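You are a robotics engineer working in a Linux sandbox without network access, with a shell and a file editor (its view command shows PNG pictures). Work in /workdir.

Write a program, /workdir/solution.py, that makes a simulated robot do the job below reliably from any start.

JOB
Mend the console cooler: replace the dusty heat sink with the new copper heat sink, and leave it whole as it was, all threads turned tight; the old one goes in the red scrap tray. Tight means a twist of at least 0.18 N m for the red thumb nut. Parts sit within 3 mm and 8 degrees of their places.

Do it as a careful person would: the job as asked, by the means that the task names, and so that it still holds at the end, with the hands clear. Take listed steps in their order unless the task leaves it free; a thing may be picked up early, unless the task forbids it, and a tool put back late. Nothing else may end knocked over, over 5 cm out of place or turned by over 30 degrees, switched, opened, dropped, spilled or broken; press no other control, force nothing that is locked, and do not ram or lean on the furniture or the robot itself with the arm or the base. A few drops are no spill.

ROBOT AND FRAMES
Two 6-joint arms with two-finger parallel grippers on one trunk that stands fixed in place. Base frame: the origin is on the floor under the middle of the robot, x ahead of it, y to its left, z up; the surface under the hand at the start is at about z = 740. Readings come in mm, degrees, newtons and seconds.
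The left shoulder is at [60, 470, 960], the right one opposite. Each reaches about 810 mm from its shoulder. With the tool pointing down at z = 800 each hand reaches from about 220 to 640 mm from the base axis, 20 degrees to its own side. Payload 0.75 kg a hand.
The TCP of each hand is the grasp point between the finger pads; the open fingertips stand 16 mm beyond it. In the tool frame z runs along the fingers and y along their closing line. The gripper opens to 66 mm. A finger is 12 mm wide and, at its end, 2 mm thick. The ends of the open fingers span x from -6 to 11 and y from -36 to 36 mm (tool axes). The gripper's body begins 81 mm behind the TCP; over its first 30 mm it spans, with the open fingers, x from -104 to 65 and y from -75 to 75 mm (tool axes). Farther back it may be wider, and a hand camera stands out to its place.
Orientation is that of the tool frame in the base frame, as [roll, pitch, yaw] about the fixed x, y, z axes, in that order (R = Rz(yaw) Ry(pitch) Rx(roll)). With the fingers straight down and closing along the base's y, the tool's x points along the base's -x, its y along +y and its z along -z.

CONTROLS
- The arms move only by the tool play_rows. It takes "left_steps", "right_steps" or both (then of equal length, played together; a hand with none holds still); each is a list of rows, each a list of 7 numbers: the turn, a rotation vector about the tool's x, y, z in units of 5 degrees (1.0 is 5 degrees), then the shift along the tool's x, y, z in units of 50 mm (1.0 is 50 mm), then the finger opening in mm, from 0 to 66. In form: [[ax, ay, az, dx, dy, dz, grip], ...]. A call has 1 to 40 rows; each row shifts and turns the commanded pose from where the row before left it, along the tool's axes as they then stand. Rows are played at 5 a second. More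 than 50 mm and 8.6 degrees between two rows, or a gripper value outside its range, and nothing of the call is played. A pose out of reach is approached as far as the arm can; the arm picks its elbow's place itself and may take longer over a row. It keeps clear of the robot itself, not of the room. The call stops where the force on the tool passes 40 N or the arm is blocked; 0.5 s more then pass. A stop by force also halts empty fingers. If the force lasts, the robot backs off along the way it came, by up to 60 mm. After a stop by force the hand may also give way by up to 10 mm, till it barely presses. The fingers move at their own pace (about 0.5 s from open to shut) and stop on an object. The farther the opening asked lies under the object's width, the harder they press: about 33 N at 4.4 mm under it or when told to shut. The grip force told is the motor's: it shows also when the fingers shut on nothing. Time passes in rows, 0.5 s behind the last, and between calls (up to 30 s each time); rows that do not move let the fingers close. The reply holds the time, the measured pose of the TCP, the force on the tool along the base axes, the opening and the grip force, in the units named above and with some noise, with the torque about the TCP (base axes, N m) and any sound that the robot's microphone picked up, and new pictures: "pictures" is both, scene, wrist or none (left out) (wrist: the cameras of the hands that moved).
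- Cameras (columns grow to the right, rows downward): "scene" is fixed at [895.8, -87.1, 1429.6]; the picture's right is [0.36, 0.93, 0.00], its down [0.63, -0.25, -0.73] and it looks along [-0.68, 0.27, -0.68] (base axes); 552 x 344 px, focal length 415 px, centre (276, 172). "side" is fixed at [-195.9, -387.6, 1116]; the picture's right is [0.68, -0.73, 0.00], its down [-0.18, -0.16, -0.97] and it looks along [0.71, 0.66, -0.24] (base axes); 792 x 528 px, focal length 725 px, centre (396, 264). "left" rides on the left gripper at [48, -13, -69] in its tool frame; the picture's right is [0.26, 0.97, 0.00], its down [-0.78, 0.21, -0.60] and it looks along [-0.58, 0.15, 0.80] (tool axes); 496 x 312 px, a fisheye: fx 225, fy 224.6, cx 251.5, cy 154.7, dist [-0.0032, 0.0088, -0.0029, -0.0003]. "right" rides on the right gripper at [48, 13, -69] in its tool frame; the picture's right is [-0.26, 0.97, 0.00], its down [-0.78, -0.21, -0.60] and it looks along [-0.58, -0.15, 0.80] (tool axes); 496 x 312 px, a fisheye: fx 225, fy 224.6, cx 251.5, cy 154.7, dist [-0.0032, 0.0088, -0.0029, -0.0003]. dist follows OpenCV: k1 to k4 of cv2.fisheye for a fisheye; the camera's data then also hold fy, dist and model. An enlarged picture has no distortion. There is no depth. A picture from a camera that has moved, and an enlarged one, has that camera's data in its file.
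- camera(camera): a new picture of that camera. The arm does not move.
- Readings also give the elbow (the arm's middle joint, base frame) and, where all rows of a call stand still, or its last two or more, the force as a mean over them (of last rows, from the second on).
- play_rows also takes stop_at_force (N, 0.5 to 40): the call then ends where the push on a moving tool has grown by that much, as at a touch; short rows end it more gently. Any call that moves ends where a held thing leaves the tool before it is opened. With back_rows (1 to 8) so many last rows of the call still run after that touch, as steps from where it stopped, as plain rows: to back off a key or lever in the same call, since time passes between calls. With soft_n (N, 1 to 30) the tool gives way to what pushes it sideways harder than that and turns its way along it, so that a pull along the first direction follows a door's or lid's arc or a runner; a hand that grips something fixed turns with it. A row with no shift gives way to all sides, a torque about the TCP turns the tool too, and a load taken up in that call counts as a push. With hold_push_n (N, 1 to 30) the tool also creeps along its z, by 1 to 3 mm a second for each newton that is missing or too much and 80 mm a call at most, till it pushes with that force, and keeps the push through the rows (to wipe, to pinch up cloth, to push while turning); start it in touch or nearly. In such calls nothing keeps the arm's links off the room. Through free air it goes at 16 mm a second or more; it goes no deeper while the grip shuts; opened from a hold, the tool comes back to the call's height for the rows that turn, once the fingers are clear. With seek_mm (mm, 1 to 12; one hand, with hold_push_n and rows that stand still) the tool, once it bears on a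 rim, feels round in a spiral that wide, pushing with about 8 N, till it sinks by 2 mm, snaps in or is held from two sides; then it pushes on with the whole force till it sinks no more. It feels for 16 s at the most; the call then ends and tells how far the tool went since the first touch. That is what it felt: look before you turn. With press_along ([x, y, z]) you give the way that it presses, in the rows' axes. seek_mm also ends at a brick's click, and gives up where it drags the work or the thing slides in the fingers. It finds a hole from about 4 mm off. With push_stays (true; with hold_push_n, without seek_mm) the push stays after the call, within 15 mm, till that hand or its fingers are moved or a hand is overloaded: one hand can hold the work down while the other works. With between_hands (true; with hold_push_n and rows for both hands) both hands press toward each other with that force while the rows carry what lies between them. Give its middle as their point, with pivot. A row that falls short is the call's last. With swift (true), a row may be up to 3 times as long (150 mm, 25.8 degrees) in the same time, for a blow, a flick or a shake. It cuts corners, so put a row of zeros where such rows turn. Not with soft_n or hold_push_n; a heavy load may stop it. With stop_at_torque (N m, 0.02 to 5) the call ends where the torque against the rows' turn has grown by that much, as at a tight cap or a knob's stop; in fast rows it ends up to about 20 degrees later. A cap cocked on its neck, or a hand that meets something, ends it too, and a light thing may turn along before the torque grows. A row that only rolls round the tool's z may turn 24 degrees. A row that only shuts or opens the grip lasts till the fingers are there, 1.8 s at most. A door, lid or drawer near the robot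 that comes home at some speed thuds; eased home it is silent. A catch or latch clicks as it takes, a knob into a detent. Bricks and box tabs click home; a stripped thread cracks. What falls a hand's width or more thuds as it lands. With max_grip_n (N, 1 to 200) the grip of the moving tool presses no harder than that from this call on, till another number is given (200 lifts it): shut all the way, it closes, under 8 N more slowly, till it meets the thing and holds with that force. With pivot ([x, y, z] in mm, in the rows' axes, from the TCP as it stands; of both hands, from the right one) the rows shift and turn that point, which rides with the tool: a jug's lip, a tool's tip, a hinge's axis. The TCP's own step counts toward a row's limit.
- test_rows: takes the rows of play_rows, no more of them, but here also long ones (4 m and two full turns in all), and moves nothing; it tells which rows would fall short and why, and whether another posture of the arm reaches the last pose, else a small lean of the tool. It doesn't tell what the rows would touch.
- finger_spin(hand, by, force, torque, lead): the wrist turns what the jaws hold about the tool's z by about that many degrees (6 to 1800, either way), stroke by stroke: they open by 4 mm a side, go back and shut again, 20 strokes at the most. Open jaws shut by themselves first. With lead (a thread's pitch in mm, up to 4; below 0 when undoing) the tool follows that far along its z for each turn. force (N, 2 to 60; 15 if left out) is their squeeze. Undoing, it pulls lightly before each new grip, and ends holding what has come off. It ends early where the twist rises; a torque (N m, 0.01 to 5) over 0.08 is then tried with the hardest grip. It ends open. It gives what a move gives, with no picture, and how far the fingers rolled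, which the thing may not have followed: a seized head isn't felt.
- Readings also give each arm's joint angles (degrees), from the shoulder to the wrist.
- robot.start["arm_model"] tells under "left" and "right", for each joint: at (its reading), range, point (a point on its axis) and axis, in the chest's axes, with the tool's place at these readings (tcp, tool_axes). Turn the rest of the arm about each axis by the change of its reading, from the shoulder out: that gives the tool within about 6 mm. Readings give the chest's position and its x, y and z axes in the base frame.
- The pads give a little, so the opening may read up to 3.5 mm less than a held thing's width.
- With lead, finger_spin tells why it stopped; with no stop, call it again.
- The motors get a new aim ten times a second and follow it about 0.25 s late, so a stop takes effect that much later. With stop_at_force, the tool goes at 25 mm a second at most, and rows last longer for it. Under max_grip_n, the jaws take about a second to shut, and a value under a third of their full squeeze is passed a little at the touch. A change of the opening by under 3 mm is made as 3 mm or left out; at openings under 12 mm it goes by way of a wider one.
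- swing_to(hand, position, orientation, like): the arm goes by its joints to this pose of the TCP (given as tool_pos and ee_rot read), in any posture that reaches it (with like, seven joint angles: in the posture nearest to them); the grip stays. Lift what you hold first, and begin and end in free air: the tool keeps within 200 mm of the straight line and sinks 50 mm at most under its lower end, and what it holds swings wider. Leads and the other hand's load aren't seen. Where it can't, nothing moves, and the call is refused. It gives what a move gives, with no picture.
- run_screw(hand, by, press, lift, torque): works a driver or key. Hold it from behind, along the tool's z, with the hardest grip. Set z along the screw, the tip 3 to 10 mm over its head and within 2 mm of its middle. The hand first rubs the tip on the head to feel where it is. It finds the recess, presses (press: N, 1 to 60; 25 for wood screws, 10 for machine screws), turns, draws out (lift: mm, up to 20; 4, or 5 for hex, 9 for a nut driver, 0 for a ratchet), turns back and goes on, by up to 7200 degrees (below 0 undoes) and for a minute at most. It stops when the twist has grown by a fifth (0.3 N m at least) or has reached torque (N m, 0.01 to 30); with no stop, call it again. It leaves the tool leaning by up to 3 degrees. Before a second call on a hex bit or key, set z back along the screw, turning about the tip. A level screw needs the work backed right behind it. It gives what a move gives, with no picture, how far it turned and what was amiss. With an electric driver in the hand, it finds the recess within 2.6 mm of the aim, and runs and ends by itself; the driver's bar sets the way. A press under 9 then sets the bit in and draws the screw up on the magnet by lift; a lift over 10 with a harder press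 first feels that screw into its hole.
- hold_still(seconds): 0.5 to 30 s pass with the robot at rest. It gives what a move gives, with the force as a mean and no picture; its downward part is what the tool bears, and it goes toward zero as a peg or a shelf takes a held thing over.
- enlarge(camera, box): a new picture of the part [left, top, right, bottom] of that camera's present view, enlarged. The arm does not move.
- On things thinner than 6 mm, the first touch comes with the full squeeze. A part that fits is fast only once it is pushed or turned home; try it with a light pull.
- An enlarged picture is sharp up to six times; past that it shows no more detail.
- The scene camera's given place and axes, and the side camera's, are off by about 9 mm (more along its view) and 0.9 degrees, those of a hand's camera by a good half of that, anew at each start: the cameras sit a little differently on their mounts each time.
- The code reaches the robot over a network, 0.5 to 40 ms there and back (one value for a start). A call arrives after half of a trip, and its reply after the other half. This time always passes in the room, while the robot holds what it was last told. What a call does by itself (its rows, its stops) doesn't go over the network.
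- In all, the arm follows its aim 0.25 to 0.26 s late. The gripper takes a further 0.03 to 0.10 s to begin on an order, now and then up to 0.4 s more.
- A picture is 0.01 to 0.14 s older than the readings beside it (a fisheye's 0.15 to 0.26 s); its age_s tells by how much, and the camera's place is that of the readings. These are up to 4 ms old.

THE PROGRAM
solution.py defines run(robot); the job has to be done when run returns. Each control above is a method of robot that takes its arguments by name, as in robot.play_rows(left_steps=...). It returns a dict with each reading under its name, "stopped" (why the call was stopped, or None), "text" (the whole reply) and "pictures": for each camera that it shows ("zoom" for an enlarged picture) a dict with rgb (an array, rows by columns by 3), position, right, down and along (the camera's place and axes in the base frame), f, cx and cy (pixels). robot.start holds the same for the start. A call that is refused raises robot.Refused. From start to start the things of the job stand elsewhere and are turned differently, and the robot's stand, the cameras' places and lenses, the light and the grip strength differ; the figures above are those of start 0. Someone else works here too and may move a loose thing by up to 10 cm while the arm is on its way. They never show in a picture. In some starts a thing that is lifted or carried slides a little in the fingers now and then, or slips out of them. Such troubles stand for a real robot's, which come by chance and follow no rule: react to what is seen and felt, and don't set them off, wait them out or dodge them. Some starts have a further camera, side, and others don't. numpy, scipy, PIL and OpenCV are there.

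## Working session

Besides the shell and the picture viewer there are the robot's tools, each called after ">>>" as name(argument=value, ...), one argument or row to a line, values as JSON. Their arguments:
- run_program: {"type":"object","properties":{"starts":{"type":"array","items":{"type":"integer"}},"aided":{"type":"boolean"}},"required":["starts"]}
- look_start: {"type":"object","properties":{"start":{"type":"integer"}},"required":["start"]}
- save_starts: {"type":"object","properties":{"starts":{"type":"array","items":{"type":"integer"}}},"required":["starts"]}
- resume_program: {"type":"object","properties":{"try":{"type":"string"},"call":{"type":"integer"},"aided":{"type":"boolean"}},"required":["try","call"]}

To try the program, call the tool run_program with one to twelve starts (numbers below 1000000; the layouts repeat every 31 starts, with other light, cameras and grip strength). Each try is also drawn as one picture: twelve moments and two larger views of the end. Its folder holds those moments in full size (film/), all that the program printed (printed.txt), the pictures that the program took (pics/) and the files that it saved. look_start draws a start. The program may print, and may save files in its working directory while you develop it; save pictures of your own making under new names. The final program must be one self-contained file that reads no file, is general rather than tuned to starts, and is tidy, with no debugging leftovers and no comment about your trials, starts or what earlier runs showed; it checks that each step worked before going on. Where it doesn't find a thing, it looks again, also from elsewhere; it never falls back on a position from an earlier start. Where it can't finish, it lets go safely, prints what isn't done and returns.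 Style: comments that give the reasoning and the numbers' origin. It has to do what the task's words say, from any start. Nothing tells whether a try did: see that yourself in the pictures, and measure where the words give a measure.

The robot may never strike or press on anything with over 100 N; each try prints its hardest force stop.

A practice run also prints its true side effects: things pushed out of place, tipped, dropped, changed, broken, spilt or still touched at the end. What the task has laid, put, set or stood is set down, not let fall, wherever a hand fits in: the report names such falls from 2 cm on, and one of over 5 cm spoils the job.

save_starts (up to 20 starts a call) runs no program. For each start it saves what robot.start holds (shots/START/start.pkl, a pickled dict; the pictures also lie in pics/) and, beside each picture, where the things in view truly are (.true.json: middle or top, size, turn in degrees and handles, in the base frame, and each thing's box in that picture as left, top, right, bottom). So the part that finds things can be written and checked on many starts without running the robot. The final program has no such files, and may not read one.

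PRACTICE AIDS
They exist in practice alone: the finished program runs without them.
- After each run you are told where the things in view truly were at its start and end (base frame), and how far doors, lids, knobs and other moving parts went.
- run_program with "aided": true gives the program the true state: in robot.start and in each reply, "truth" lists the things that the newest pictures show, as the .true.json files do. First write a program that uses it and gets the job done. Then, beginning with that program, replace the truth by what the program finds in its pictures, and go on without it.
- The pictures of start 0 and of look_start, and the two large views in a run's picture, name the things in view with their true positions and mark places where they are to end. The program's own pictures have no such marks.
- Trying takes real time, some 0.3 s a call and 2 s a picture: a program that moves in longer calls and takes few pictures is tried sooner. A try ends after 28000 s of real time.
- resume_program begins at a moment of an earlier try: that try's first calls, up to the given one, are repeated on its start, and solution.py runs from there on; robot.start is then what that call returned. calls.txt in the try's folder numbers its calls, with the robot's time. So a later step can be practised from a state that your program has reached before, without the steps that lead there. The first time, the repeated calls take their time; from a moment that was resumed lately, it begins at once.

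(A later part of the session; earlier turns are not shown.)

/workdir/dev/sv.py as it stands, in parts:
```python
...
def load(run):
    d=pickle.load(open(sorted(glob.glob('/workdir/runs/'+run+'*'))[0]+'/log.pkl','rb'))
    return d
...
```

>>> run_program(
  starts=[516,517,518,519,520,521,522,523,524,525,526,527],
)

```text
start 516: the program ran to its end; ended at 1303 s after 967 calls; force stops 0; side effects: none; picture: runs/056_start516/film.png
truly, at the start (base frame, mm): open games console middle [366.0, 26.0, 801.0], turned -94.0 degrees; copper heat sink middle [431.0, -177.0, 768.0], turned 122.0 degrees; blue air collar middle [371.0, 26.0, 813.0], turned -94.0 degrees; processor fan middle [371.0, 26.0, 822.0], turned -94.0 degrees; clamp bar middle [371.0, 26.0, 834.0], turned -94.0 degrees; red thumb nut middle [374.0, 74.0, 846.0], turned -94.0 degrees; red thumb nut middle [367.0, -22.0, 846.0], turned -94.0 degrees; dusty heat sink middle [371.0, 26.0, 787.0], turned -94.0 degrees; scrap tray top [411.0, 225.0, 756.0], turned -92.0 degrees; beige job board middle [347.0, -18.0, 746.0], turned -92.0 degrees; red scrap tray middle [411.0, 225.0, 766.0], turned -92.0 degrees; console cooler leaflet middle [628.0, -9.0, 873.0], turned -97.0 degrees
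truly, at the end (base frame, mm): open games console middle [359.0, 26.0, 801.0], turned -94.0 degrees; copper heat sink middle [364.0, 25.0, 787.0], turned -95.0 degrees; blue air collar middle [364.0, 25.0, 813.0], turned -94.0 degrees; processor fan middle [365.0, 25.0, 822.0], turned -94.0 degrees; clamp bar middle [365.0, 25.0, 834.0], turned -94.0 degrees; red thumb nut middle [368.0, 73.0, 846.0], turned 82.0 degrees; red thumb nut middle [360.0, -22.0, 846.0], turned 88.0 degrees; dusty heat sink middle [413.0, 225.0, 772.0], turned -32.0 degrees; scrap tray top [411.0, 225.0, 756.0], turned -92.0 degrees; red scrap tray middle [411.0, 225.0, 766.0], turned -92.0 degrees
The cooler is mended.

start 517: the program ran to its end; ended at 1202 s after 887 calls; force stops 0; side effects: none; picture: runs/056_start517/film.png
truly, at the start (base frame, mm): open games console middle [368.0, 25.0, 801.0], turned -94.0 degrees; copper heat sink middle [356.0, -146.0, 768.0], turned 162.0 degrees; blue air collar middle [373.0, 25.0, 813.0], turned -94.0 degrees; processor fan middle [373.0, 25.0, 822.0], turned -94.0 degrees; clamp bar middle [373.0, 25.0, 834.0], turned -94.0 degrees; red thumb nut middle [376.0, 73.0, 846.0], turned -94.0 degrees; red thumb nut middle [369.0, -23.0, 846.0], turned -94.0 degrees; dusty heat sink middle [373.0, 25.0, 787.0], turned -94.0 degrees; scrap tray top [416.0, 243.0, 756.0], turned -91.0 degrees; red scrap tray middle [416.0, 243.0, 766.0], turned -91.0 degrees; beige job board middle [357.0, -1.0, 746.0], turned -91.0 degrees; console cooler leaflet middle [637.0, -19.0, 873.0], turned -97.0 degrees
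truly, at the end (base frame, mm): open games console middle [365.0, 27.0, 801.0], turned -93.0 degrees; copper heat sink middle [370.0, 26.0, 787.0], turned -93.0 degrees; blue air collar middle [370.0, 26.0, 813.0], turned -93.0 degrees; processor fan middle [370.0, 25.0, 822.0], turned -93.0 degrees; clamp bar middle [371.0, 26.0, 834.0], turned -93.0 degrees; red thumb nut middle [373.0, 74.0, 846.0], turned 0.0 degrees; red thumb nut middle [367.0, -21.0, 846.0], turned 140.0 degrees; dusty heat sink middle [417.0, 241.0, 772.0], turned -31.0 degrees; scrap tray top [416.0, 244.0, 756.0], turned -91.0 degrees; red scrap tray middle [416.0, 244.0, 766.0], turned -91.0 degrees
The cooler is mended.

start 518: the program ran to its end; ended at 1434 s after 1061 calls; force stops 0; side effects: none; picture: runs/056_start518/film.png
truly, at the start (base frame, mm): open games console middle [357.0, 28.0, 801.0], turned -87.0 degrees; copper heat sink middle [464.0, -182.0, 768.0], turned 62.0 degrees; blue air collar middle [362.0, 28.0, 813.0], turned -87.0 degrees; processor fan middle [362.0, 28.0, 822.0], turned -87.0 degrees; clamp bar middle [362.0, 28.0, 834.0], turned -87.0 degrees; red thumb nut middle [359.0, 76.0, 846.0], turned -87.0 degrees; red thumb nut middle [365.0, -20.0, 846.0], turned -87.0 degrees; dusty heat sink middle [362.0, 28.0, 787.0], turned -87.0 degrees; scrap tray top [420.0, 281.0, 756.0], turned -89.0 degrees; beige job board middle [367.0, 36.0, 746.0], turned -89.0 degrees; red scrap tray middle [420.0, 281.0, 766.0], turned -89.0 degrees; console cooler leaflet middle [663.0, 105.0, 873.0], turned -93.0 degrees
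truly, at the end (base frame, mm): open games console middle [354.0, 30.0, 801.0], turned -86.0 degrees; copper heat sink middle [360.0, 30.0, 787.0], turned 94.0 degrees; blue air collar middle [360.0, 29.0, 813.0], turned -86.0 degrees; processor fan middle [360.0, 29.0, 822.0], turned -86.0 degrees; clamp bar middle [360.0, 30.0, 834.0], turned -86.0 degrees; red thumb nut middle [356.0, 78.0, 846.0], turned 75.0 degrees; red thumb nut middle [362.0, -18.0, 846.0], turned -32.0 degrees; dusty heat sink middle [422.0, 281.0, 772.0], turned -29.0 degrees; scrap tray top [420.0, 281.0, 756.0], turned -89.0 degrees; red scrap tray middle [420.0, 281.0, 766.0], turned -89.0 degrees
Trying again: the clamp bar is not where it was
The cooler is mended.

start 519: the program ran to its end; ended at 1775 s after 1225 calls; force stops 0; side effects: none; picture: runs/056_start519/film.png
truly, at the start (base frame, mm): open games console middle [373.0, 37.0, 801.0], turned -87.0 degrees; copper heat sink middle [484.0, -210.0, 768.0], turned -79.0 degrees; blue air collar middle [378.0, 37.0, 813.0], turned -87.0 degrees; processor fan middle [378.0, 37.0, 822.0], turned -87.0 degrees; clamp bar middle [378.0, 37.0, 834.0], turned -87.0 degrees; red thumb nut middle [375.0, 85.0, 846.0], turned -87.0 degrees; red thumb nut middle [380.0, -11.0, 846.0], turned -87.0 degrees; dusty heat sink middle [378.0, 37.0, 787.0], turned -87.0 degrees; scrap tray top [464.0, 298.0, 756.0], turned -95.0 degrees; beige job board middle [388.0, 59.0, 746.0], turned -95.0 degrees; red scrap tray middle [464.0, 298.0, 766.0], turned -95.0 degrees; console cooler leaflet middle [698.0, 96.0, 873.0], turned -82.0 degrees
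truly, at the end (base frame, mm): open games console middle [372.0, 36.0, 801.0], turned -88.0 degrees; copper heat sink middle [484.0, -209.0, 768.0], turned -79.0 degrees; blue air collar middle [377.0, 37.0, 813.0], turned -88.0 degrees; processor fan middle [377.0, 37.0, 822.0], turned -88.0 degrees; clamp bar middle [489.0, 119.0, 760.0], turned -105.0 degrees; red thumb nut middle [363.0, 335.0, 759.0], turned 68.0 degrees; red thumb nut middle [456.0, -113.0, 759.0], turned 50.0 degrees; dusty heat sink middle [377.0, 37.0, 787.0], turned -88.0 degrees; scrap tray top [464.0, 298.0, 756.0], turned -95.0 degrees; red scrap tray middle [464.0, 298.0, 766.0], turned -95.0 degrees
Trying again: the clamp bar is not where it was
Trying again: the clamp bar is nowhere to be seen
Trying again: the clamp bar is not where it was
Trying again: the clamp bar is not where it was
Trying again: the clamp bar is not where it was
Trying again: the clamp bar is nowhere to be seen
Trying again: the clamp bar is not where it was
Trying again: the clamp bar is nowhere to be seen
Stopped, for the clamp bar is not where it was. Not done: take off the clamp bar; take off the fan; take off the air collar; put the dusty heat sink in the tray; fit the copper heat sink; fit the air collar; fit the fan; fit the clamp bar; screw on the first thumb nut; screw on the second thumb nut; tighten the thumb nuts; check the scrap tray

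start 520: the program ran to its end; ended at 1245 s after 927 calls; force stops 0; side effects: none; picture: runs/056_start520/film.png
truly, at the start (base frame, mm): open games console middle [353.0, 69.0, 801.0], turned -89.0 degrees; copper heat sink middle [473.0, -93.0, 768.0], turned 79.0 degrees; blue air collar middle [358.0, 69.0, 813.0], turned -89.0 degrees; processor fan middle [358.0, 69.0, 822.0], turned -89.0 degrees; clamp bar middle [358.0, 69.0, 834.0], turned -89.0 degrees; red thumb nut middle [357.0, 117.0, 846.0], turned -89.0 degrees; red thumb nut middle [359.0, 21.0, 846.0], turned -89.0 degrees; dusty heat sink middle [358.0, 69.0, 787.0], turned -89.0 degrees; scrap tray top [426.0, 304.0, 756.0], turned -92.0 degrees; beige job board middle [364.0, 61.0, 746.0], turned -92.0 degrees; red scrap tray middle [426.0, 304.0, 766.0], turned -92.0 degrees; console cooler leaflet middle [660.0, 98.0, 873.0], turned -95.0 degrees
truly, at the end (base frame, mm): open games console middle [349.0, 71.0, 801.0], turned -90.0 degrees; copper heat sink middle [354.0, 71.0, 787.0], turned 90.0 degrees; blue air collar middle [355.0, 71.0, 813.0], turned -90.0 degrees; processor fan middle [355.0, 71.0, 822.0], turned -90.0 degrees; clamp bar middle [355.0, 70.0, 834.0], turned -90.0 degrees; red thumb nut middle [354.0, 119.0, 846.0], turned 127.0 degrees; red thumb nut middle [355.0, 23.0, 846.0], turned 161.0 degrees; dusty heat sink middle [426.0, 304.0, 772.0], turned -31.0 degrees; scrap tray top [426.0, 304.0, 756.0], turned -92.0 degrees; red scrap tray middle [426.0, 304.0, 766.0], turned -92.0 degrees
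Trying again: the copper heat sink is not where it was
The cooler is mended.

start 521: the program ran to its end; ended at 1238 s after 952 calls; force stops 0; side effects: none; picture: runs/056_start521/film.png
truly, at the start (base frame, mm): open games console middle [351.0, -133.0, 801.0], turned -138.0 degrees; copper heat sink middle [244.0, -445.0, 768.0], turned 140.0 degrees; blue air collar middle [355.0, -136.0, 813.0], turned -138.0 degrees; processor fan middle [355.0, -136.0, 822.0], turned -138.0 degrees; clamp bar middle [355.0, -136.0, 834.0], turned -138.0 degrees; red thumb nut middle [390.0, -104.0, 846.0], turned -138.0 degrees; red thumb nut middle [319.0, -169.0, 846.0], turned -138.0 degrees; dusty heat sink middle [355.0, -136.0, 787.0], turned -138.0 degrees; scrap tray top [540.0, -41.0, 756.0], turned -134.0 degrees; console cooler leaflet middle [569.0, -383.0, 873.0], turned -134.0 degrees; beige job board middle [331.0, -181.0, 746.0], turned -134.0 degrees; red scrap tray middle [540.0, -41.0, 766.0], turned -134.0 degrees
truly, at the end (base frame, mm): open games console middle [351.0, -133.0, 801.0], turned -138.0 degrees; copper heat sink middle [355.0, -136.0, 787.0], turned -138.0 degrees; blue air collar middle [355.0, -137.0, 813.0], turned -138.0 degrees; processor fan middle [356.0, -137.0, 822.0], turned -138.0 degrees; clamp bar middle [355.0, -137.0, 834.0], turned -138.0 degrees; red thumb nut middle [390.0, -105.0, 846.0], turned 36.0 degrees; red thumb nut middle [319.0, -169.0, 846.0], turned 29.0 degrees; dusty heat sink middle [541.0, -39.0, 772.0], turned 17.0 degrees; scrap tray top [540.0, -41.0, 756.0], turned -134.0 degrees; console cooler leaflet middle [569.0, -383.0, 873.0], turned -134.0 degrees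; beige job board middle [331.0, -181.0, 746.0], turned -134.0 degrees
Trying again: the clamp bar is not where it was
The cooler is mended.

start 522: the program ran to its end; ended at 1280 s after 966 calls; force stops 0; side effects: none; picture: runs/056_start522/film.png
truly, at the start (base frame, mm): open games console middle [361.0, 71.0, 801.0], turned -84.0 degrees; copper heat sink middle [471.0, -107.0, 768.0], turned -14.0 degrees; blue air collar middle [366.0, 72.0, 813.0], turned -84.0 degrees; processor fan middle [366.0, 72.0, 822.0], turned -84.0 degrees; clamp bar middle [366.0, 72.0, 834.0], turned -84.0 degrees; red thumb nut middle [361.0, 119.0, 846.0], turned -84.0 degrees; red thumb nut middle [370.0, 24.0, 846.0], turned -84.0 degrees; dusty heat sink middle [366.0, 72.0, 787.0], turned -84.0 degrees; scrap tray top [449.0, 329.0, 756.0], turned -92.0 degrees; beige job board middle [384.0, 87.0, 746.0], turned -92.0 degrees; red scrap tray middle [449.0, 329.0, 766.0], turned -92.0 degrees; console cooler leaflet middle [688.0, 43.0, 873.0], turned -73.0 degrees
truly, at the end (base frame, mm): open games console middle [357.0, 75.0, 801.0], turned -84.0 degrees; copper heat sink middle [362.0, 76.0, 787.0], turned 96.0 degrees; blue air collar middle [362.0, 76.0, 813.0], turned -83.0 degrees; processor fan middle [361.0, 75.0, 822.0], turned -83.0 degrees; clamp bar middle [363.0, 76.0, 834.0], turned -83.0 degrees; red thumb nut middle [357.0, 123.0, 846.0], turned -49.0 degrees; red thumb nut middle [367.0, 27.0, 846.0], turned -73.0 degrees; dusty heat sink middle [451.0, 332.0, 772.0], turned -17.0 degrees; scrap tray top [449.0, 330.0, 756.0], turned -92.0 degrees; red scrap tray middle [449.0, 330.0, 766.0], turned -92.0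 degrees; beige job board middle [384.0, 87.0, 746.0], turned -92.0 degrees
Trying again: the air collar is not where it was
The cooler is mended.

start 523: the program ran to its end; ended at 1268 s after 928 calls; force stops 0; side effects: none; picture: runs/056_start523/film.png
truly, at the start (base frame, mm): open games console middle [344.0, -24.0, 801.0], turned -94.0 degrees; copper heat sink middle [445.0, -221.0, 768.0], turned -3.0 degrees; blue air collar middle [349.0, -25.0, 813.0], turned -94.0 degrees; processor fan middle [349.0, -25.0, 822.0], turned -94.0 degrees; clamp bar middle [349.0, -25.0, 834.0], turned -94.0 degrees; red thumb nut middle [352.0, 23.0, 846.0], turned -94.0 degrees; red thumb nut middle [345.0, -73.0, 846.0], turned -94.0 degrees; dusty heat sink middle [349.0, -25.0, 787.0], turned -94.0 degrees; scrap tray top [398.0, 238.0, 756.0], turned -89.0 degrees; beige job board middle [348.0, -8.0, 746.0], turned -89.0 degrees; red scrap tray middle [398.0, 238.0, 766.0], turned -89.0 degrees; console cooler leaflet middle [643.0, -22.0, 873.0], turned -89.0 degrees
truly, at the end (base frame, mm): open games console middle [343.0, -26.0, 801.0], turned -94.0 degrees; copper heat sink middle [348.0, -26.0, 787.0], turned 86.0 degrees; blue air collar middle [348.0, -26.0, 813.0], turned -94.0 degrees; processor fan middle [348.0, -26.0, 822.0], turned -94.0 degrees; clamp bar middle [349.0, -25.0, 834.0], turned -94.0 degrees; red thumb nut middle [351.0, 22.0, 846.0], turned 27.0 degrees; red thumb nut middle [345.0, -74.0, 846.0], turned 41.0 degrees; dusty heat sink middle [404.0, 239.0, 772.0], turned 151.0 degrees; scrap tray top [398.0, 238.0, 756.0], turned -89.0 degrees; red scrap tray middle [398.0, 238.0, 766.0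], turned -89.0 degrees
The cooler is mended.

start 524: the program ran to its end; ended at 1346 s after 999 calls; force stops 0; side effects: none; picture: runs/056_start524/film.png
truly, at the start (base frame, mm): open games console middle [371.0, 30.0, 801.0], turned -94.0 degrees; copper heat sink middle [500.0, -135.0, 768.0], turned 157.0 degrees; blue air collar middle [376.0, 29.0, 813.0], turned -94.0 degrees; processor fan middle [376.0, 29.0, 822.0], turned -94.0 degrees; clamp bar middle [376.0, 29.0, 834.0], turned -94.0 degrees; red thumb nut middle [379.0, 77.0, 846.0], turned -94.0 degrees; red thumb nut middle [373.0, -19.0, 846.0], turned -94.0 degrees; dusty heat sink middle [376.0, 29.0, 787.0], turned -94.0 degrees; scrap tray top [424.0, 274.0, 756.0], turned -86.0 degrees; beige job board middle [388.0, 26.0, 746.0], turned -86.0 degrees; red scrap tray middle [424.0, 274.0, 766.0], turned -86.0 degrees; console cooler leaflet middle [680.0, 95.0, 873.0], turned -95.0 degrees
truly, at the end (base frame, mm): open games console middle [368.0, 31.0, 801.0], turned -93.0 degrees; copper heat sink middle [373.0, 31.0, 787.0], turned 87.0 degrees; blue air collar middle [373.0, 30.0, 813.0], turned -93.0 degrees; processor fan middle [374.0, 29.0, 822.0], turned -93.0 degrees; clamp bar middle [374.0, 30.0, 834.0], turned -93.0 degrees; red thumb nut middle [376.0, 78.0, 846.0], turned 50.0 degrees; red thumb nut middle [370.0, -17.0, 846.0], turned 9.0 degrees; dusty heat sink middle [425.0, 274.0, 772.0], turned -26.0 degrees; scrap tray top [424.0, 274.0, 756.0], turned -86.0 degrees; red scrap tray middle [424.0, 274.0, 766.0], turned -86.0 degrees
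The cooler is mended.

start 525: the program ran to its end; ended at 1454 s after 1076 calls; force stops 0; side effects: none; picture: runs/056_start525/film.png
truly, at the start (base frame, mm): open games console middle [370.0, 24.0, 801.0], turned -97.0 degrees; copper heat sink middle [453.0, -146.0, 768.0], turned -86.0 degrees; blue air collar middle [375.0, 24.0, 813.0], turned -97.0 degrees; processor fan middle [375.0, 24.0, 822.0], turned -97.0 degrees; clamp bar middle [375.0, 24.0, 834.0], turned -97.0 degrees; red thumb nut middle [381.0, 72.0, 846.0], turned -97.0 degrees; red thumb nut middle [370.0, -24.0, 846.0], turned -97.0 degrees; dusty heat sink middle [375.0, 24.0, 787.0], turned -97.0 degrees; scrap tray top [418.0, 277.0, 756.0], turned -86.0 degrees; beige job board middle [381.0, 29.0, 746.0], turned -86.0 degrees; red scrap tray middle [418.0, 277.0, 766.0], turned -86.0 degrees
truly, at the end (base frame, mm): open games console middle [368.0, 27.0, 801.0], turned -95.0 degrees; copper heat sink middle [373.0, 26.0, 787.0], turned 85.0 degrees; blue air collar middle [374.0, 27.0, 813.0], turned -95.0 degrees; processor fan middle [374.0, 27.0, 822.0], turned -95.0 degrees; clamp bar middle [374.0, 25.0, 834.0], turned -95.0 degrees; red thumb nut middle [377.0, 74.0, 846.0], turned 30.0 degrees; red thumb nut middle [369.0, -22.0, 846.0], turned 16.0 degrees; dusty heat sink middle [419.0, 278.0, 772.0], turned -26.0 degrees; scrap tray top [418.0, 278.0, 756.0], turned -86.0 degrees; red scrap tray middle [418.0, 278.0, 766.0], turned -86.0 degrees
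Trying again: the second thumb nut is not where it was
The cooler is mended.

start 526: the program ran to its end; ended at 1305 s after 991 calls; force stops 0; side effects: none; picture: runs/056_start526/film.png
truly, at the start (base frame, mm): open games console middle [405.0, -120.0, 801.0], turned -114.0 degrees; copper heat sink middle [354.0, -321.0, 768.0], turned 79.0 degrees; blue air collar middle [409.0, -122.0, 813.0], turned -114.0 degrees; processor fan middle [409.0, -122.0, 822.0], turned -114.0 degrees; clamp bar middle [409.0, -122.0, 834.0], turned -114.0 degrees; red thumb nut middle [428.0, -78.0, 846.0], turned -114.0 degrees; red thumb nut middle [390.0, -166.0, 846.0], turned -114.0 degrees; dusty heat sink middle [409.0, -122.0, 787.0], turned -114.0 degrees; scrap tray top [595.0, 49.0, 756.0], turned -126.0 degrees; beige job board middle [406.0, -116.0, 746.0], turned -126.0 degrees; red scrap tray middle [595.0, 49.0, 766.0], turned -126.0 degrees; console cooler leaflet middle [608.0, -374.0, 873.0], turned -133.0 degrees
truly, at the end (base frame, mm): open games console middle [398.0, -123.0, 801.0], turned -114.0 degrees; copper heat sink middle [403.0, -125.0, 787.0], turned 66.0 degrees; blue air collar middle [403.0, -125.0, 813.0], turned -114.0 degrees; processor fan middle [403.0, -126.0, 822.0], turned -114.0 degrees; clamp bar middle [404.0, -125.0, 834.0], turned -114.0 degrees; red thumb nut middle [422.0, -81.0, 846.0], turned 89.0 degrees; red thumb nut middle [384.0, -169.0, 846.0], turned -90.0 degrees; dusty heat sink middle [597.0, 45.0, 772.0], turned 158.0 degrees; scrap tray top [594.0, 48.0, 756.0], turned -126.0 degrees; console cooler leaflet middle [608.0, -374.0, 873.0], turned -133.0 degrees; beige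 job board middle [405.0, -117.0, 746.0], turned -126.0 degrees
The cooler is mended.

start 527: the program ran to its end; ended at 1230 s after 939 calls; force stops 0; side effects: none; picture: runs/056_start527/film.png
truly, at the start (base frame, mm): open games console middle [369.0, 101.0, 801.0], turned -86.0 degrees; copper heat sink middle [449.0, -75.0, 768.0], turned -17.0 degrees; blue air collar middle [374.0, 102.0, 813.0], turned -86.0 degrees; processor fan middle [374.0, 102.0, 822.0], turned -86.0 degrees; clamp bar middle [374.0, 102.0, 834.0], turned -86.0 degrees; red thumb nut middle [371.0, 149.0, 846.0], turned -86.0 degrees; red thumb nut middle [377.0, 54.0, 846.0], turned -86.0 degrees; dusty heat sink middle [374.0, 102.0, 787.0], turned -86.0 degrees; scrap tray top [416.0, 305.0, 756.0], turned -91.0 degrees; beige job board middle [356.0, 62.0, 746.0], turned -91.0 degrees; red scrap tray middle [416.0, 305.0, 766.0], turned -91.0 degrees; console cooler leaflet middle [635.0, 13.0, 873.0], turned -102.0 degrees
truly, at the end (base frame, mm): open games console middle [365.0, 104.0, 801.0], turned -86.0 degrees; copper heat sink middle [370.0, 104.0, 787.0], turned 94.0 degrees; blue air collar middle [370.0, 105.0, 813.0], turned -86.0 degrees; processor fan middle [370.0, 105.0, 822.0], turned -86.0 degrees; clamp bar middle [371.0, 104.0, 834.0], turned -87.0 degrees; red thumb nut middle [367.0, 152.0, 846.0], turned -54.0 degrees; red thumb nut middle [373.0, 56.0, 846.0], turned -110.0 degrees; dusty heat sink middle [417.0, 305.0, 772.0], turned -31.0 degrees; scrap tray top [416.0, 306.0, 756.0], turned -91.0 degrees; red scrap tray middle [416.0, 306.0, 766.0], turned -91.0 degrees
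The cooler is mended.
```

```bash
cd /workdir/runs/056_start519; ls; ls pics | wc -l; ls pics | head -80 | tr '\n' ' '; wc -l calls.txt; cat printed.txt
```

```text
calls.txt
film
film.png
pics
printed.txt
solution.py
864
000_left.json 000_left.png 000_right.json 000_right.png 000_scene.json 000_scene.png 000_side.json 000_side.png 008_scene.json 008_scene.png 013_right.json 013_right.png 015_zoom.json 015_zoom.png 018_zoom.json 018_zoom.png 020_zoom.json 020_zoom.png 023_zoom.json 023_zoom.png 025_zoom.json 025_zoom.png 033_left.json 033_left.png 035_zoom.json 035_zoom.png 040_zoom.json 040_zoom.png 042_zoom.json 042_zoom.png 047_zoom.json 047_zoom.png 053_zoom.json 053_zoom.png 058_zoom.json 058_zoom.png 063_zoom.json 063_zoom.png 068_left.json 068_left.png 073_left.json 073_left.png 076_zoom.json 076_zoom.png 078_zoom.json 078_zoom.png 081_zoom.json 081_zoom.png 086_left.json 086_left.png 091_left.json 091_left.png 093_zoom.json 093_zoom.png 098_left.json 098_left.png 1001_zoom.json 1001_zoom.png 1003_zoom.json 1003_zoom.png 1005_zoom.json 1005_zoom.png 1009_left.json 1009_left.png 1012_zoom.json 1012_zoom.png 1014_zoom.json 1014_zoom.png 1016_zoom.json 1016_zoom.png 1018_zoom.json 1018_zoom.png 1020_zoom.json 1020_zoom.png 1024_left.json 1024_left.png 1026_zoom.json 1026_zoom.png 1028_zoom.json 1028_zoom.png 1225 calls.txt
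Trying again: the clamp bar is not where it was
Trying again: the clamp bar is nowhere to be seen
Trying again: the clamp bar is not where it was
Trying again: the clamp bar is not where it was
Trying again: the clamp bar is not where it was
Trying again: the clamp bar is nowhere to be seen
Trying again: the clamp bar is not where it was
Trying again: the clamp bar is nowhere to be seen
Stopped, for the clamp bar is not where it was. Not done: take off the clamp bar; take off the fan; take off the air collar; put the dusty heat sink in the tray; fit the copper heat sink; fit the air collar; fit the fan; fit the clamp bar; screw on the first thumb nut; screw on the second thumb nut; tighten the thumb nuts; check the scrap tray
```

View /workdir/runs/056_start519/film.png

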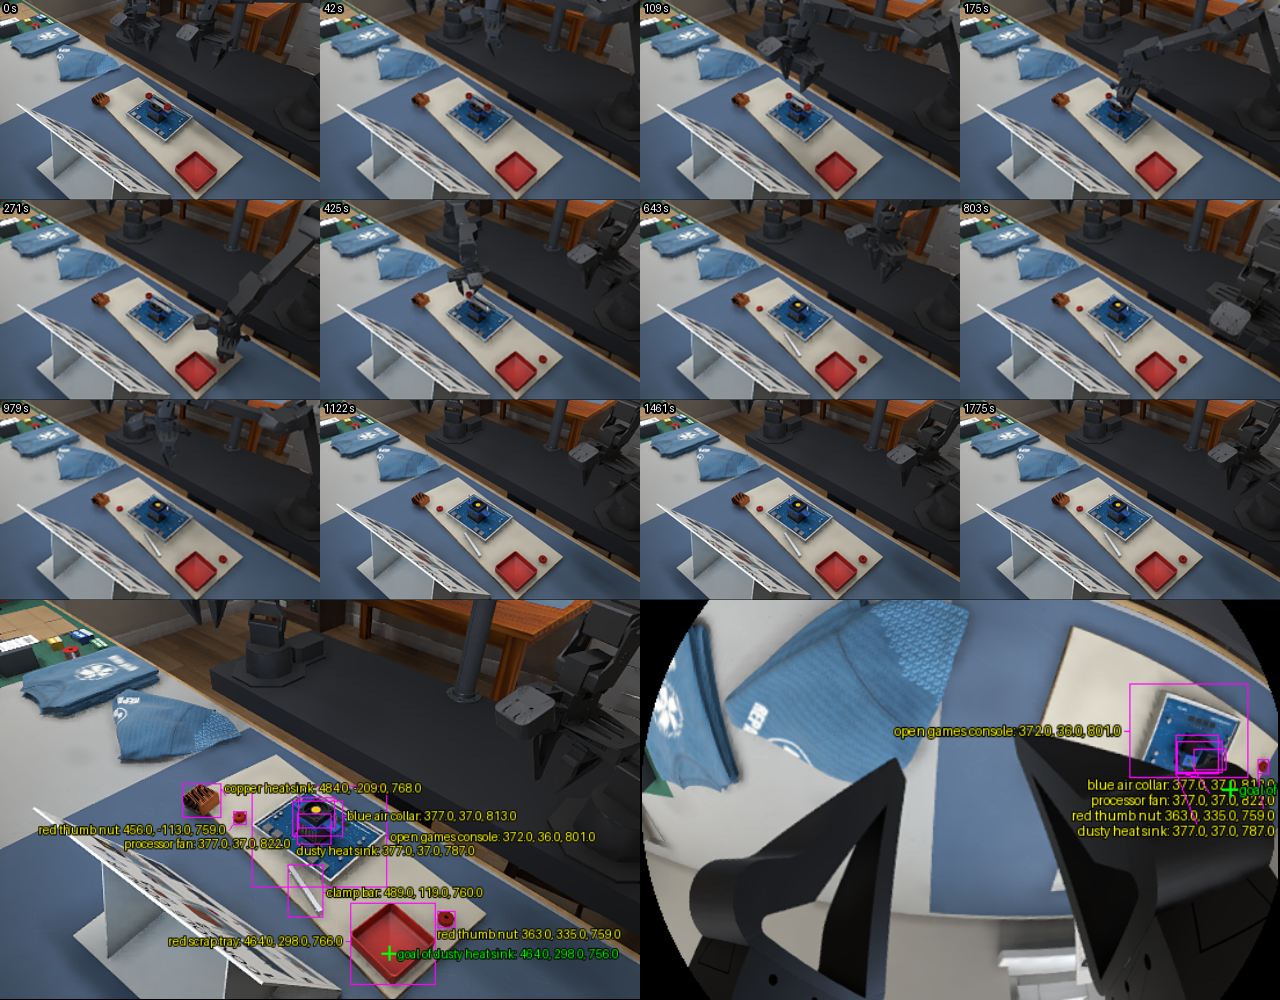

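```bash
cd /workdir/runs/056_start519; awk '{print substr($0,1,200)}' calls.txt | sed -n '335,420p'
```

```text
335 504.6 s enlarge
336 505.7 s swing_to
337 508.2 s play_rows
338 508.2 s camera
339 514.9 s swing_to
340 516.0 s play_rows
341 517.0 s hold_still
342 517.0 s camera
343 526.4 s hold_still
344 526.4 s enlarge
345 527.9 s hold_still
346 527.9 s enlarge
347 529.3 s hold_still
348 529.3 s enlarge
349 530.6 s hold_still
350 530.6 s enlarge
351 532.0 s hold_still
352 532.0 s enlarge
353 533.0 s swing_to
354 535.4 s play_rows
355 536.4 s hold_still
356 536.4 s camera
357 545.5 s hold_still
358 545.6 s enlarge
359 546.9 s hold_still
360 546.9 s enlarge
361 548.3 s hold_still
362 548.3 s enlarge
363 549.7 s hold_still
364 549.7 s enlarge
365 551.0 s hold_still
366 551.1 s enlarge
367 552.4 s hold_still
368 552.4 s enlarge
369 552.8 s camera
370 559.3 s swing_to
371 560.9 s play_rows
372 561.9 s hold_still
373 561.9 s camera
374 571.2 s hold_still
375 571.2 s enlarge
376 572.5 s hold_still
377 572.6 s enlarge
378 573.9 s hold_still
379 573.9 s enlarge
380 575.3 s hold_still
381 575.3 s enlarge
382 576.5 s swing_to
383 579.2 s play_rows
384 580.2 s hold_still
385 580.2 s camera
386 589.6 s hold_still
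387 589.6 s enlarge
388 590.9 s hold_still
389 591.0 s enlarge
390 592.3 s hold_still
391 592.3 s enlarge
392 593.6 s hold_still
393 593.6 s enlarge
394 595.3 s hold_still
395 595.3 s enlarge
396 596.8 s hold_still
397 596.8 s enlarge
398 597.9 s swing_to
399 599.2 s play_rows
400 600.2 s hold_still
401 600.3 s camera
402 609.9 s hold_still
403 609.9 s enlarge
404 611.2 s hold_still
405 611.2 s enlarge
406 612.6 s hold_still
407 612.7 s enlarge
408 614.0 s hold_still
409 614.0 s enlarge
410 615.5 s hold_still
411 615.5 s enlarge
412 616.9 s hold_still
413 616.9 s enlarge
414 618.3 s swing_to
415 620.2 s play_rows
416 621.3 s hold_still
417 621.3 s camera
418 630.9 s hold_still
419 631.0 s enlarge
420 632.3 s hold_still
```

```bash
cd /workdir/runs/056_start519; sed -n '290,336p' calls.txt | tr '\n' ';'; echo; ls pics | grep png | awk -F_ '$1>=290 && $1<=362' | tr '\n' ' '; cat > /tmp/mont.py <<'E'
import sys
from PIL import Image, ImageDraw
d,cols,size=sys.argv[1],int(sys.argv[2]),int(sys.argv[3])
import glob
fs=[]
for n in sys.argv[4:]:
    fs+=sorted(glob.glob(f'{d}/pics/{int(n):03d}_*.png'))
rows=(len(fs)+cols-1)//cols
M=Image.new('RGB',(cols*size,rows*size))
for i,f in enumerate(fs):
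    im=Image.open(f).convert('RGB'); s=size/max(im.size); im=im.resize((int(im.width*s),int(im.height*s)),Image.LANCZOS)
    ImageDraw.Draw(im).text((3,3),f.split('/')[-1],fill=(255,255,0))
    M.paste(im,((i%cols)*size,(i//cols)*size))
M.save('/tmp/m.png')
E
python3 /tmp/mont.py . 4 340 $(ls pics | grep png | awk -F_ '$1>=300 && $1<=358 {print $1+0}')
```

```text
290 446.5 s play_rows;291 447.5 s play_rows;292 448.2 s play_rows;293 449.1 s play_rows;294 450.6 s play_rows;295 451.7 s swing_to;296 456.7 s play_rows;297 457.8 s swing_to;298 461.9 s play_rows;299 463.1 s play_rows;300 464.1 s hold_still;301 464.1 s enlarge;302 465.2 s play_rows;303 466.0 s play_rows;304 466.9 s play_rows;305 467.8 s play_rows;306 468.6 s play_rows;307 469.3 s play_rows;308 470.0 s play_rows;309 470.7 s play_rows;310 471.5 s play_rows;311 473.2 s play_rows;312 474.1 s play_rows;313 475.3 s play_rows;314 476.6 s play_rows;315 477.9 s play_rows;316 479.4 s play_rows;317 480.2 s swing_to;318 482.3 s play_rows;319 483.5 s play_rows;320 484.2 s swing_to;321 486.9 s play_rows;322 488.0 s hold_still;323 488.0 s camera;324 497.4 s hold_still;325 497.4 s enlarge;326 498.8 s hold_still;327 498.8 s enlarge;328 500.2 s hold_still;329 500.2 s enlarge;330 501.8 s hold_still;331 501.8 s enlarge;332 503.1 s hold_still;333 503.1 s enlarge;334 504.6 s hold_still;335 504.6 s enlarge;336 505.7 s swing_to;
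292_zoom.png 299_zoom.png 305_zoom.png 323_zoom.png 343_zoom.png 
```

View /tmp/m.png

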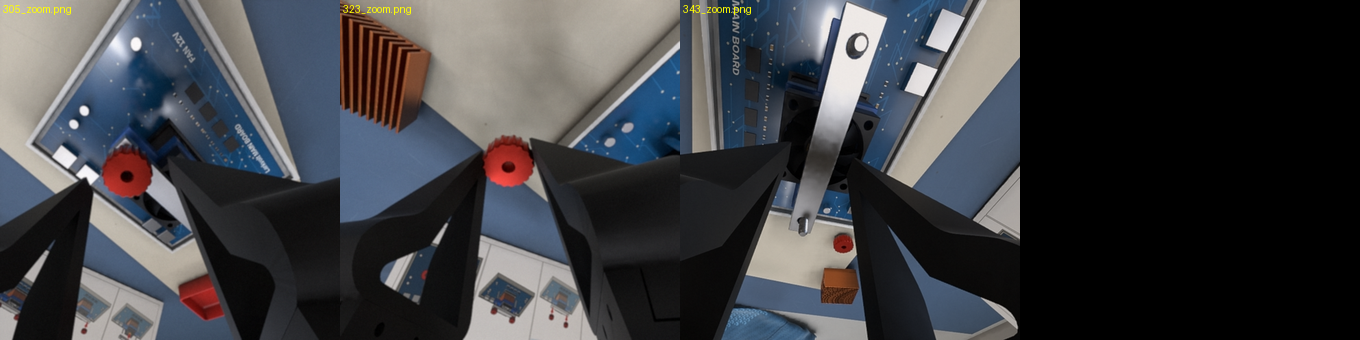

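```bash
cd /workdir/runs/056_start519; L=$(ls pics | grep png | awk -F_ '$1>=344 && $1<=420 {print $1+0}' | sort -n | head -16); echo $L; python3 /tmp/mont.py . 4 360 $L
```

```text
366 368 371 373 375 377 379 382 386 388 390 392 394 396 401 403
```

View /tmp/m.png

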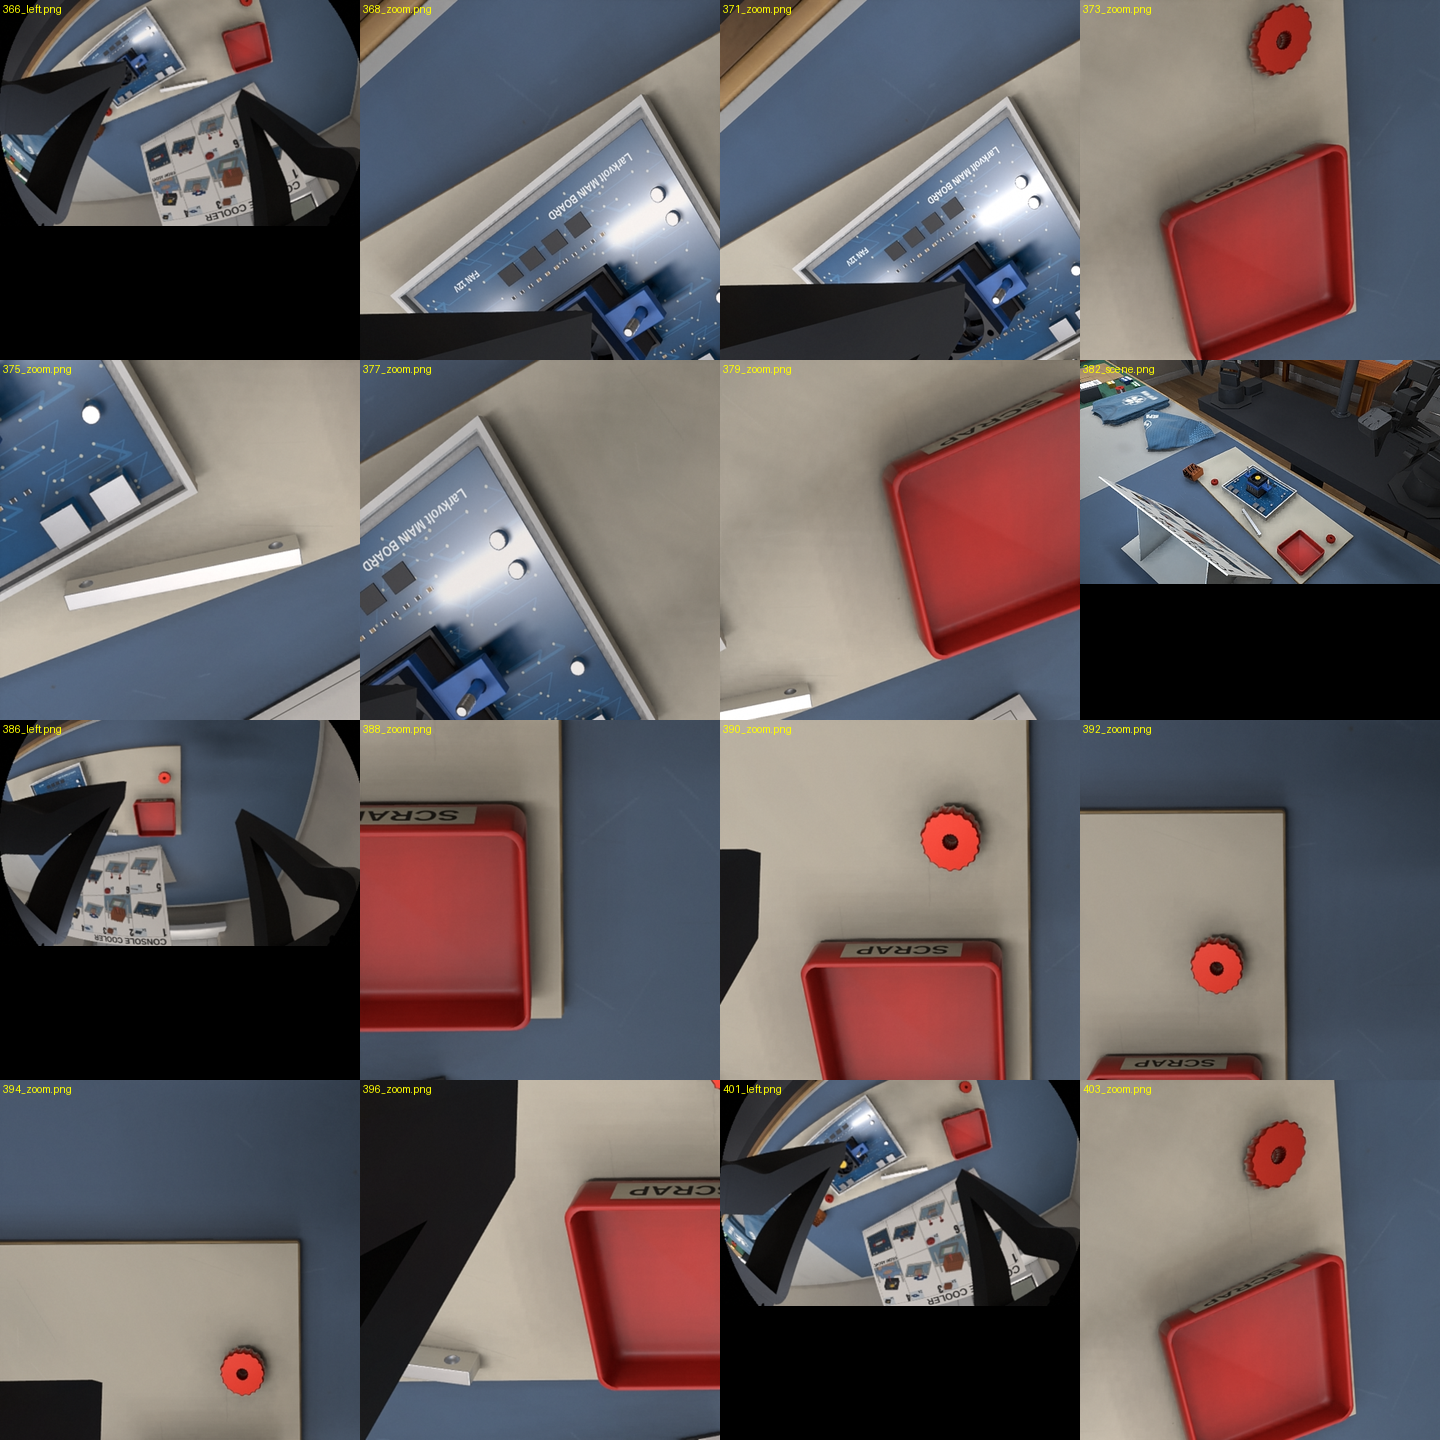

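```bash
cd /workdir/runs/056_start519; cat > /tmp/fb.py <<'E'
import json,glob,numpy as np
from PIL import Image,ImageDraw
c=np.array([489,119,760.]); a=np.radians(-105); u=np.array([np.cos(a),np.sin(a),0]); n=np.array([-u[1],u[0],0])
out=[]
for f in sorted(glob.glob('pics/*_zoom.json'),key=lambda f:int(f.split('/')[1].split('_')[0])):
    k=int(f.split('/')[1].split('_')[0])
    if k<360: continue
    j=json.load(open(f)); j=j.get('camera',j)
    p=np.array(j['position']); R=np.array([j['right'],j['down'],j['along']])
    q=R@(c-p)
    px=j['f']*q[:2]/q[2]+[j['cx'],j['cy']]
    w,h=Image.open(f[:-4]+'png').size
    if 0<px[0]<w and 0<px[1]<h: out.append((k,round(float((p-c)@n)),round(p[2]-760),round(j['f']/q[2],2),px.round().tolist(),(w,h)))
for o in out: print(o)
E
python3 /tmp/fb.py; cd /workdir/runs; for d in 04[4-9]_* 05*_*; do n=$(grep -c 'Trying again: the clamp bar' $d/printed.txt); [ $n -gt 0 ] && echo -n "$d:$n "; done; echo; ls -d 04[4-9]_* 05*_* | wc -l
```

```text
(375, -184, 365, np.float64(2.73), [264.0, 290.0], (496, 496))
(379, -184, 365, np.float64(2.24), [2.0, 486.0], (496, 496))
(396, -296, 361, np.float64(2.67), [29.0, 371.0], (496, 496))
(413, -196, 361, np.float64(2.76), [264.0, 287.0], (496, 496))
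(421, -122, 362, np.float64(2.09), [192.0, 423.0], (496, 496))
(423, -122, 362, np.float64(2.7), [262.0, 257.0], (496, 496))
(425, -122, 362, np.float64(2.55), [282.0, 299.0], (496, 496))
(427, -121, 362, np.float64(2.18), [14.0, 446.0], (496, 496))
(433, -182, 349, np.float64(2.02), [194.0, 312.0], (496, 496))
(435, -182, 349, np.float64(2.4), [421.0, 221.0], (496, 496))
(437, -182, 349, np.float64(2.04), [374.0, 242.0], (496, 496))
(443, -182, 349, np.float64(2.16), [237.0, 310.0], (496, 496))
(450, -194, 364, np.float64(2.49), [245.0, 306.0], (496, 496))
(452, -194, 364, np.float64(2.35), [417.0, 254.0], (496, 496))
(454, -194, 364, np.float64(2.78), [472.0, 192.0], (496, 496))
(483, -282, 365, np.float64(2.79), [264.0, 278.0], (496, 496))
(489, -282, 365, np.float64(2.81), [310.0, 267.0], (496, 496))
(527, -115, 351, np.float64(2.38), [235.0, 190.0], (496, 496))
(529, -115, 351, np.float64(2.41), [201.0, 200.0], (496, 496))
(531, -115, 351, np.float64(2.14), [421.0, 138.0], (496, 496))
(533, -115, 351, np.float64(2.56), [478.0, 156.0], (496, 496))
(556, -116, 360, np.float64(2.43), [291.0, 308.0], (496, 496))
(558, -116, 360, np.float64(2.24), [43.0, 393.0], (496, 496))
(560, -116, 360, np.float64(2.03), [206.0, 396.0], (496, 496))
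(562, -116, 360, np.float64(2.08), [185.0, 397.0], (496, 496))
(564, -116, 360, np.float64(2.0), [290.0, 416.0], (496, 496))
(589, -164, 363, np.float64(1.82), [122.0, 264.0], (496, 496))
(597, -131, 250, np.float64(1.22), [298.0, 277.0], (496, 496))
(603, -183, 365, np.float64(2.69), [260.0, 293.0], (496, 496))
(613, -183, 365, np.float64(2.22), [1.0, 489.0], (496, 496))
(630, -297, 362, np.float64(2.68), [26.0, 372.0], (496, 496))
(654, -122, 364, np.float64(2.68), [261.0, 259.0], (496, 496))
(656, -122, 364, np.float64(2.13), [327.0, 464.0], (496, 496))
(658, -122, 365, np.float64(2.19), [15.0, 451.0], (496, 496))
(660, -122, 365, np.float64(2.12), [273.0, 448.0], (496, 496))
(662, -122, 365, np.float64(2.53), [285.0, 296.0], (496, 496))
(668, -123, 364, np.float64(2.55), [276.0, 306.0], (496, 496))
(670, -123, 364, np.float64(2.5), [293.0, 397.0], (496, 496))
(672, -123, 364, np.float64(2.1), [177.0, 424.0], (496, 496))
(674, -123, 364, np.float64(2.76), [236.0, 248.0], (496, 496))
(679, -123, 364, np.float64(2.06), [9.0, 454.0], (496, 496))
(685, -199, 361, np.float64(2.77), [468.0, 186.0], (496, 496))
(689, -198, 361, np.float64(2.2), [222.0, 332.0], (496, 496))
(693, -198, 361, np.float64(2.21), [391.0, 226.0], (496, 496))
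(697, -79, 201, np.float64(2.04), [421.0, 104.0], (496, 496))
(703, -142, 250, np.float64(1.32), [428.0, 239.0], (496, 496))
(709, -139, 366, np.float64(2.46), [243.0, 312.0], (496, 496))
(713, -139, 366, np.float64(1.9), [10.0, 453.0], (496, 496))
(716, -139, 366, np.float64(2.66), [488.0, 227.0], (496, 496))
(720, -139, 367, np.float64(2.21), [485.0, 220.0], (496, 496))
(737, -297, 360, np.float64(2.67), [30.0, 369.0], (496, 496))
(751, -196, 364, np.float64(2.74), [259.0, 288.0], (496, 496))
(761, -123, 364, np.float64(2.11), [326.0, 454.0], (496, 496))
(763, -123, 364, np.float64(2.54), [287.0, 298.0], (496, 496))
(765, -123, 364, np.float64(2.18), [13.0, 450.0], (496, 496))
(767, -123, 364, np.float64(2.69), [261.0, 256.0], (496, 496))
(769, -123, 364, np.float64(2.1), [188.0, 425.0], (496, 496))
(777, -184, 353, np.float64(2.04), [373.0, 244.0], (496, 496))
(781, -89, 190, np.float64(2.53), [459.0, 22.0], (496, 496))
(784, -89, 159, np.float64(2.6), [442.0, 50.0], (496, 496))
(802, -144, 252, np.float64(1.32), [429.0, 241.0], (496, 496))
(808, -147, 366, np.float64(2.54), [240.0, 307.0], (496, 496))
(812, -147, 366, np.float64(1.9), [8.0, 481.0], (496, 496))
(814, -147, 366, np.float64(1.92), [265.0, 412.0], (496, 496))
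(816, -147, 366, np.float64(2.53), [450.0, 261.0], (496, 496))
(841, -198, 364, np.float64(2.73), [260.0, 283.0], (496, 496))
(859, -125, 365, np.float64(2.53), [282.0, 294.0], (496, 496))
(861, -125, 365, np.float64(2.12), [318.0, 456.0], (496, 496))
(863, -125, 365, np.float64(2.72), [258.0, 255.0], (496, 496))
(865, -125, 365, np.float64(2.17), [15.0, 452.0], (496, 496))
(867, -125, 365, np.float64(2.1), [189.0, 427.0], (496, 496))
(873, -184, 354, np.float64(2.39), [418.0, 220.0], (496, 496))
(875, -184, 354, np.float64(2.04), [373.0, 246.0], (496, 496))
(879, -184, 354, np.float64(2.05), [196.0, 313.0], (496, 496))
(881, -184, 354, np.float64(1.96), [197.0, 314.0], (496, 496))
(889, -197, 364, np.float64(2.76), [466.0, 188.0], (496, 496))
(891, -198, 364, np.float64(2.43), [227.0, 304.0], (496, 496))
(897, -198, 365, np.float64(2.36), [417.0, 251.0], (496, 496))
(922, -286, 363, np.float64(2.8), [300.0, 272.0], (496, 496))
(924, -286, 363, np.float64(2.79), [262.0, 272.0], (496, 496))
(967, -116, 350, np.float64(2.17), [478.0, 146.0], (496, 496))
(971, -116, 350, np.float64(2.37), [219.0, 194.0], (496, 496))
(975, -116, 350, np.float64(2.54), [480.0, 157.0], (496, 496))
(995, -118, 362, np.float64(2.39), [296.0, 308.0], (496, 496))
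(997, -118, 362, np.float64(1.57), [468.0, 343.0], (496, 496))
(999, -118, 362, np.float64(2.24), [38.0, 393.0], (496, 496))
(1001, -118, 362, np.float64(2.08), [184.0, 397.0], (496, 496))
(1003, -118, 362, np.float64(1.99), [290.0, 415.0], (496, 496))
(1005, -118, 362, np.float64(2.03), [209.0, 396.0], (496, 496))
(1028, -165, 363, np.float64(1.86), [116.0, 264.0], (496, 496))
(1038, -86, 206, np.float64(1.95), [402.0, 128.0], (496, 496))
(1041, -86, 180, np.float64(1.92), [390.0, 120.0], (496, 496))
(1047, -143, 248, np.float64(1.31), [431.0, 246.0], (496, 496))
(1053, -146, 360, np.float64(2.28), [302.0, 468.0], (496, 496))
(1055, -146, 361, np.float64(1.94), [268.0, 411.0], (496, 496))
(1057, -146, 361, np.float64(2.5), [442.0, 263.0], (496, 496))
(1080, -299, 362, np.float64(2.67), [26.0, 366.0], (496, 496))
(1088, -198, 362, np.float64(2.75), [250.0, 285.0], (496, 496))
(1103, -121, 360, np.float64(2.14), [322.0, 456.0], (496, 496))
(1105, -121, 361, np.float64(2.52), [286.0, 307.0], (496, 496))
(1107, -121, 361, np.float64(2.18), [10.0, 447.0], (496, 496))
(1109, -120, 360, np.float64(2.11), [184.0, 423.0], (496, 496))
(1111, -120, 360, np.float64(2.69), [261.0, 255.0], (496, 496))
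(1118, -182, 349, np.float64(2.45), [427.0, 218.0], (496, 496))
(1122, -182, 349, np.float64(2.05), [216.0, 320.0], (496, 496))
(1124, -182, 349, np.float64(2.07), [414.0, 211.0], (496, 496))
(1126, -182, 349, np.float64(2.03), [373.0, 251.0], (496, 496))
(1134, -195, 360, np.float64(2.21), [221.0, 331.0], (496, 496))
(1136, -195, 360, np.float64(2.33), [217.0, 334.0], (496, 496))
(1140, -195, 360, np.float64(2.77), [469.0, 189.0], (496, 496))
(1144, -196, 361, np.float64(2.37), [417.0, 248.0], (496, 496))
(1166, -282, 363, np.float64(2.8), [263.0, 276.0], (496, 496))
(1172, -282, 363, np.float64(2.81), [306.0, 261.0], (496, 496))
(1211, -110, 347, np.float64(2.4), [237.0, 180.0], (496, 496))
(1217, -110, 347, np.float64(2.16), [479.0, 142.0], (496, 496))
(1219, -110, 347, np.float64(2.46), [204.0, 191.0], (496, 496))
(1239, -116, 364, np.float64(2.23), [44.0, 398.0], (496, 496))
(1241, -116, 364, np.float64(1.56), [470.0, 339.0], (496, 496))
(1244, -116, 364, np.float64(2.07), [190.0, 401.0], (496, 496))
(1246, -116, 364, np.float64(2.33), [298.0, 340.0], (496, 496))
(1248, -116, 364, np.float64(2.11), [169.0, 392.0], (496, 496))
(1250, -116, 364, np.float64(1.98), [298.0, 420.0], (496, 496))
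(1274, -169, 366, np.float64(1.84), [115.0, 265.0], (496, 496))
(1278, -169, 366, np.float64(1.75), [160.0, 277.0], (496, 496))
(1282, -87, 216, np.float64(1.9), [401.0, 124.0], (496, 496))
(1285, -90, 186, np.float64(1.89), [389.0, 113.0], (496, 496))
044_start128:1 044_start130:2 044_start134:1 049_start165:9 049_start185:1 050_start193:1 050_start203:1 051_start312:1 051_start321:1 051_start340:1 052_start355:1 052_start369:1 054_start377:1 054_start390:1 055_start434:1 055_start452:1 056_start518:1 056_start519:8 056_start521:1 
106
```

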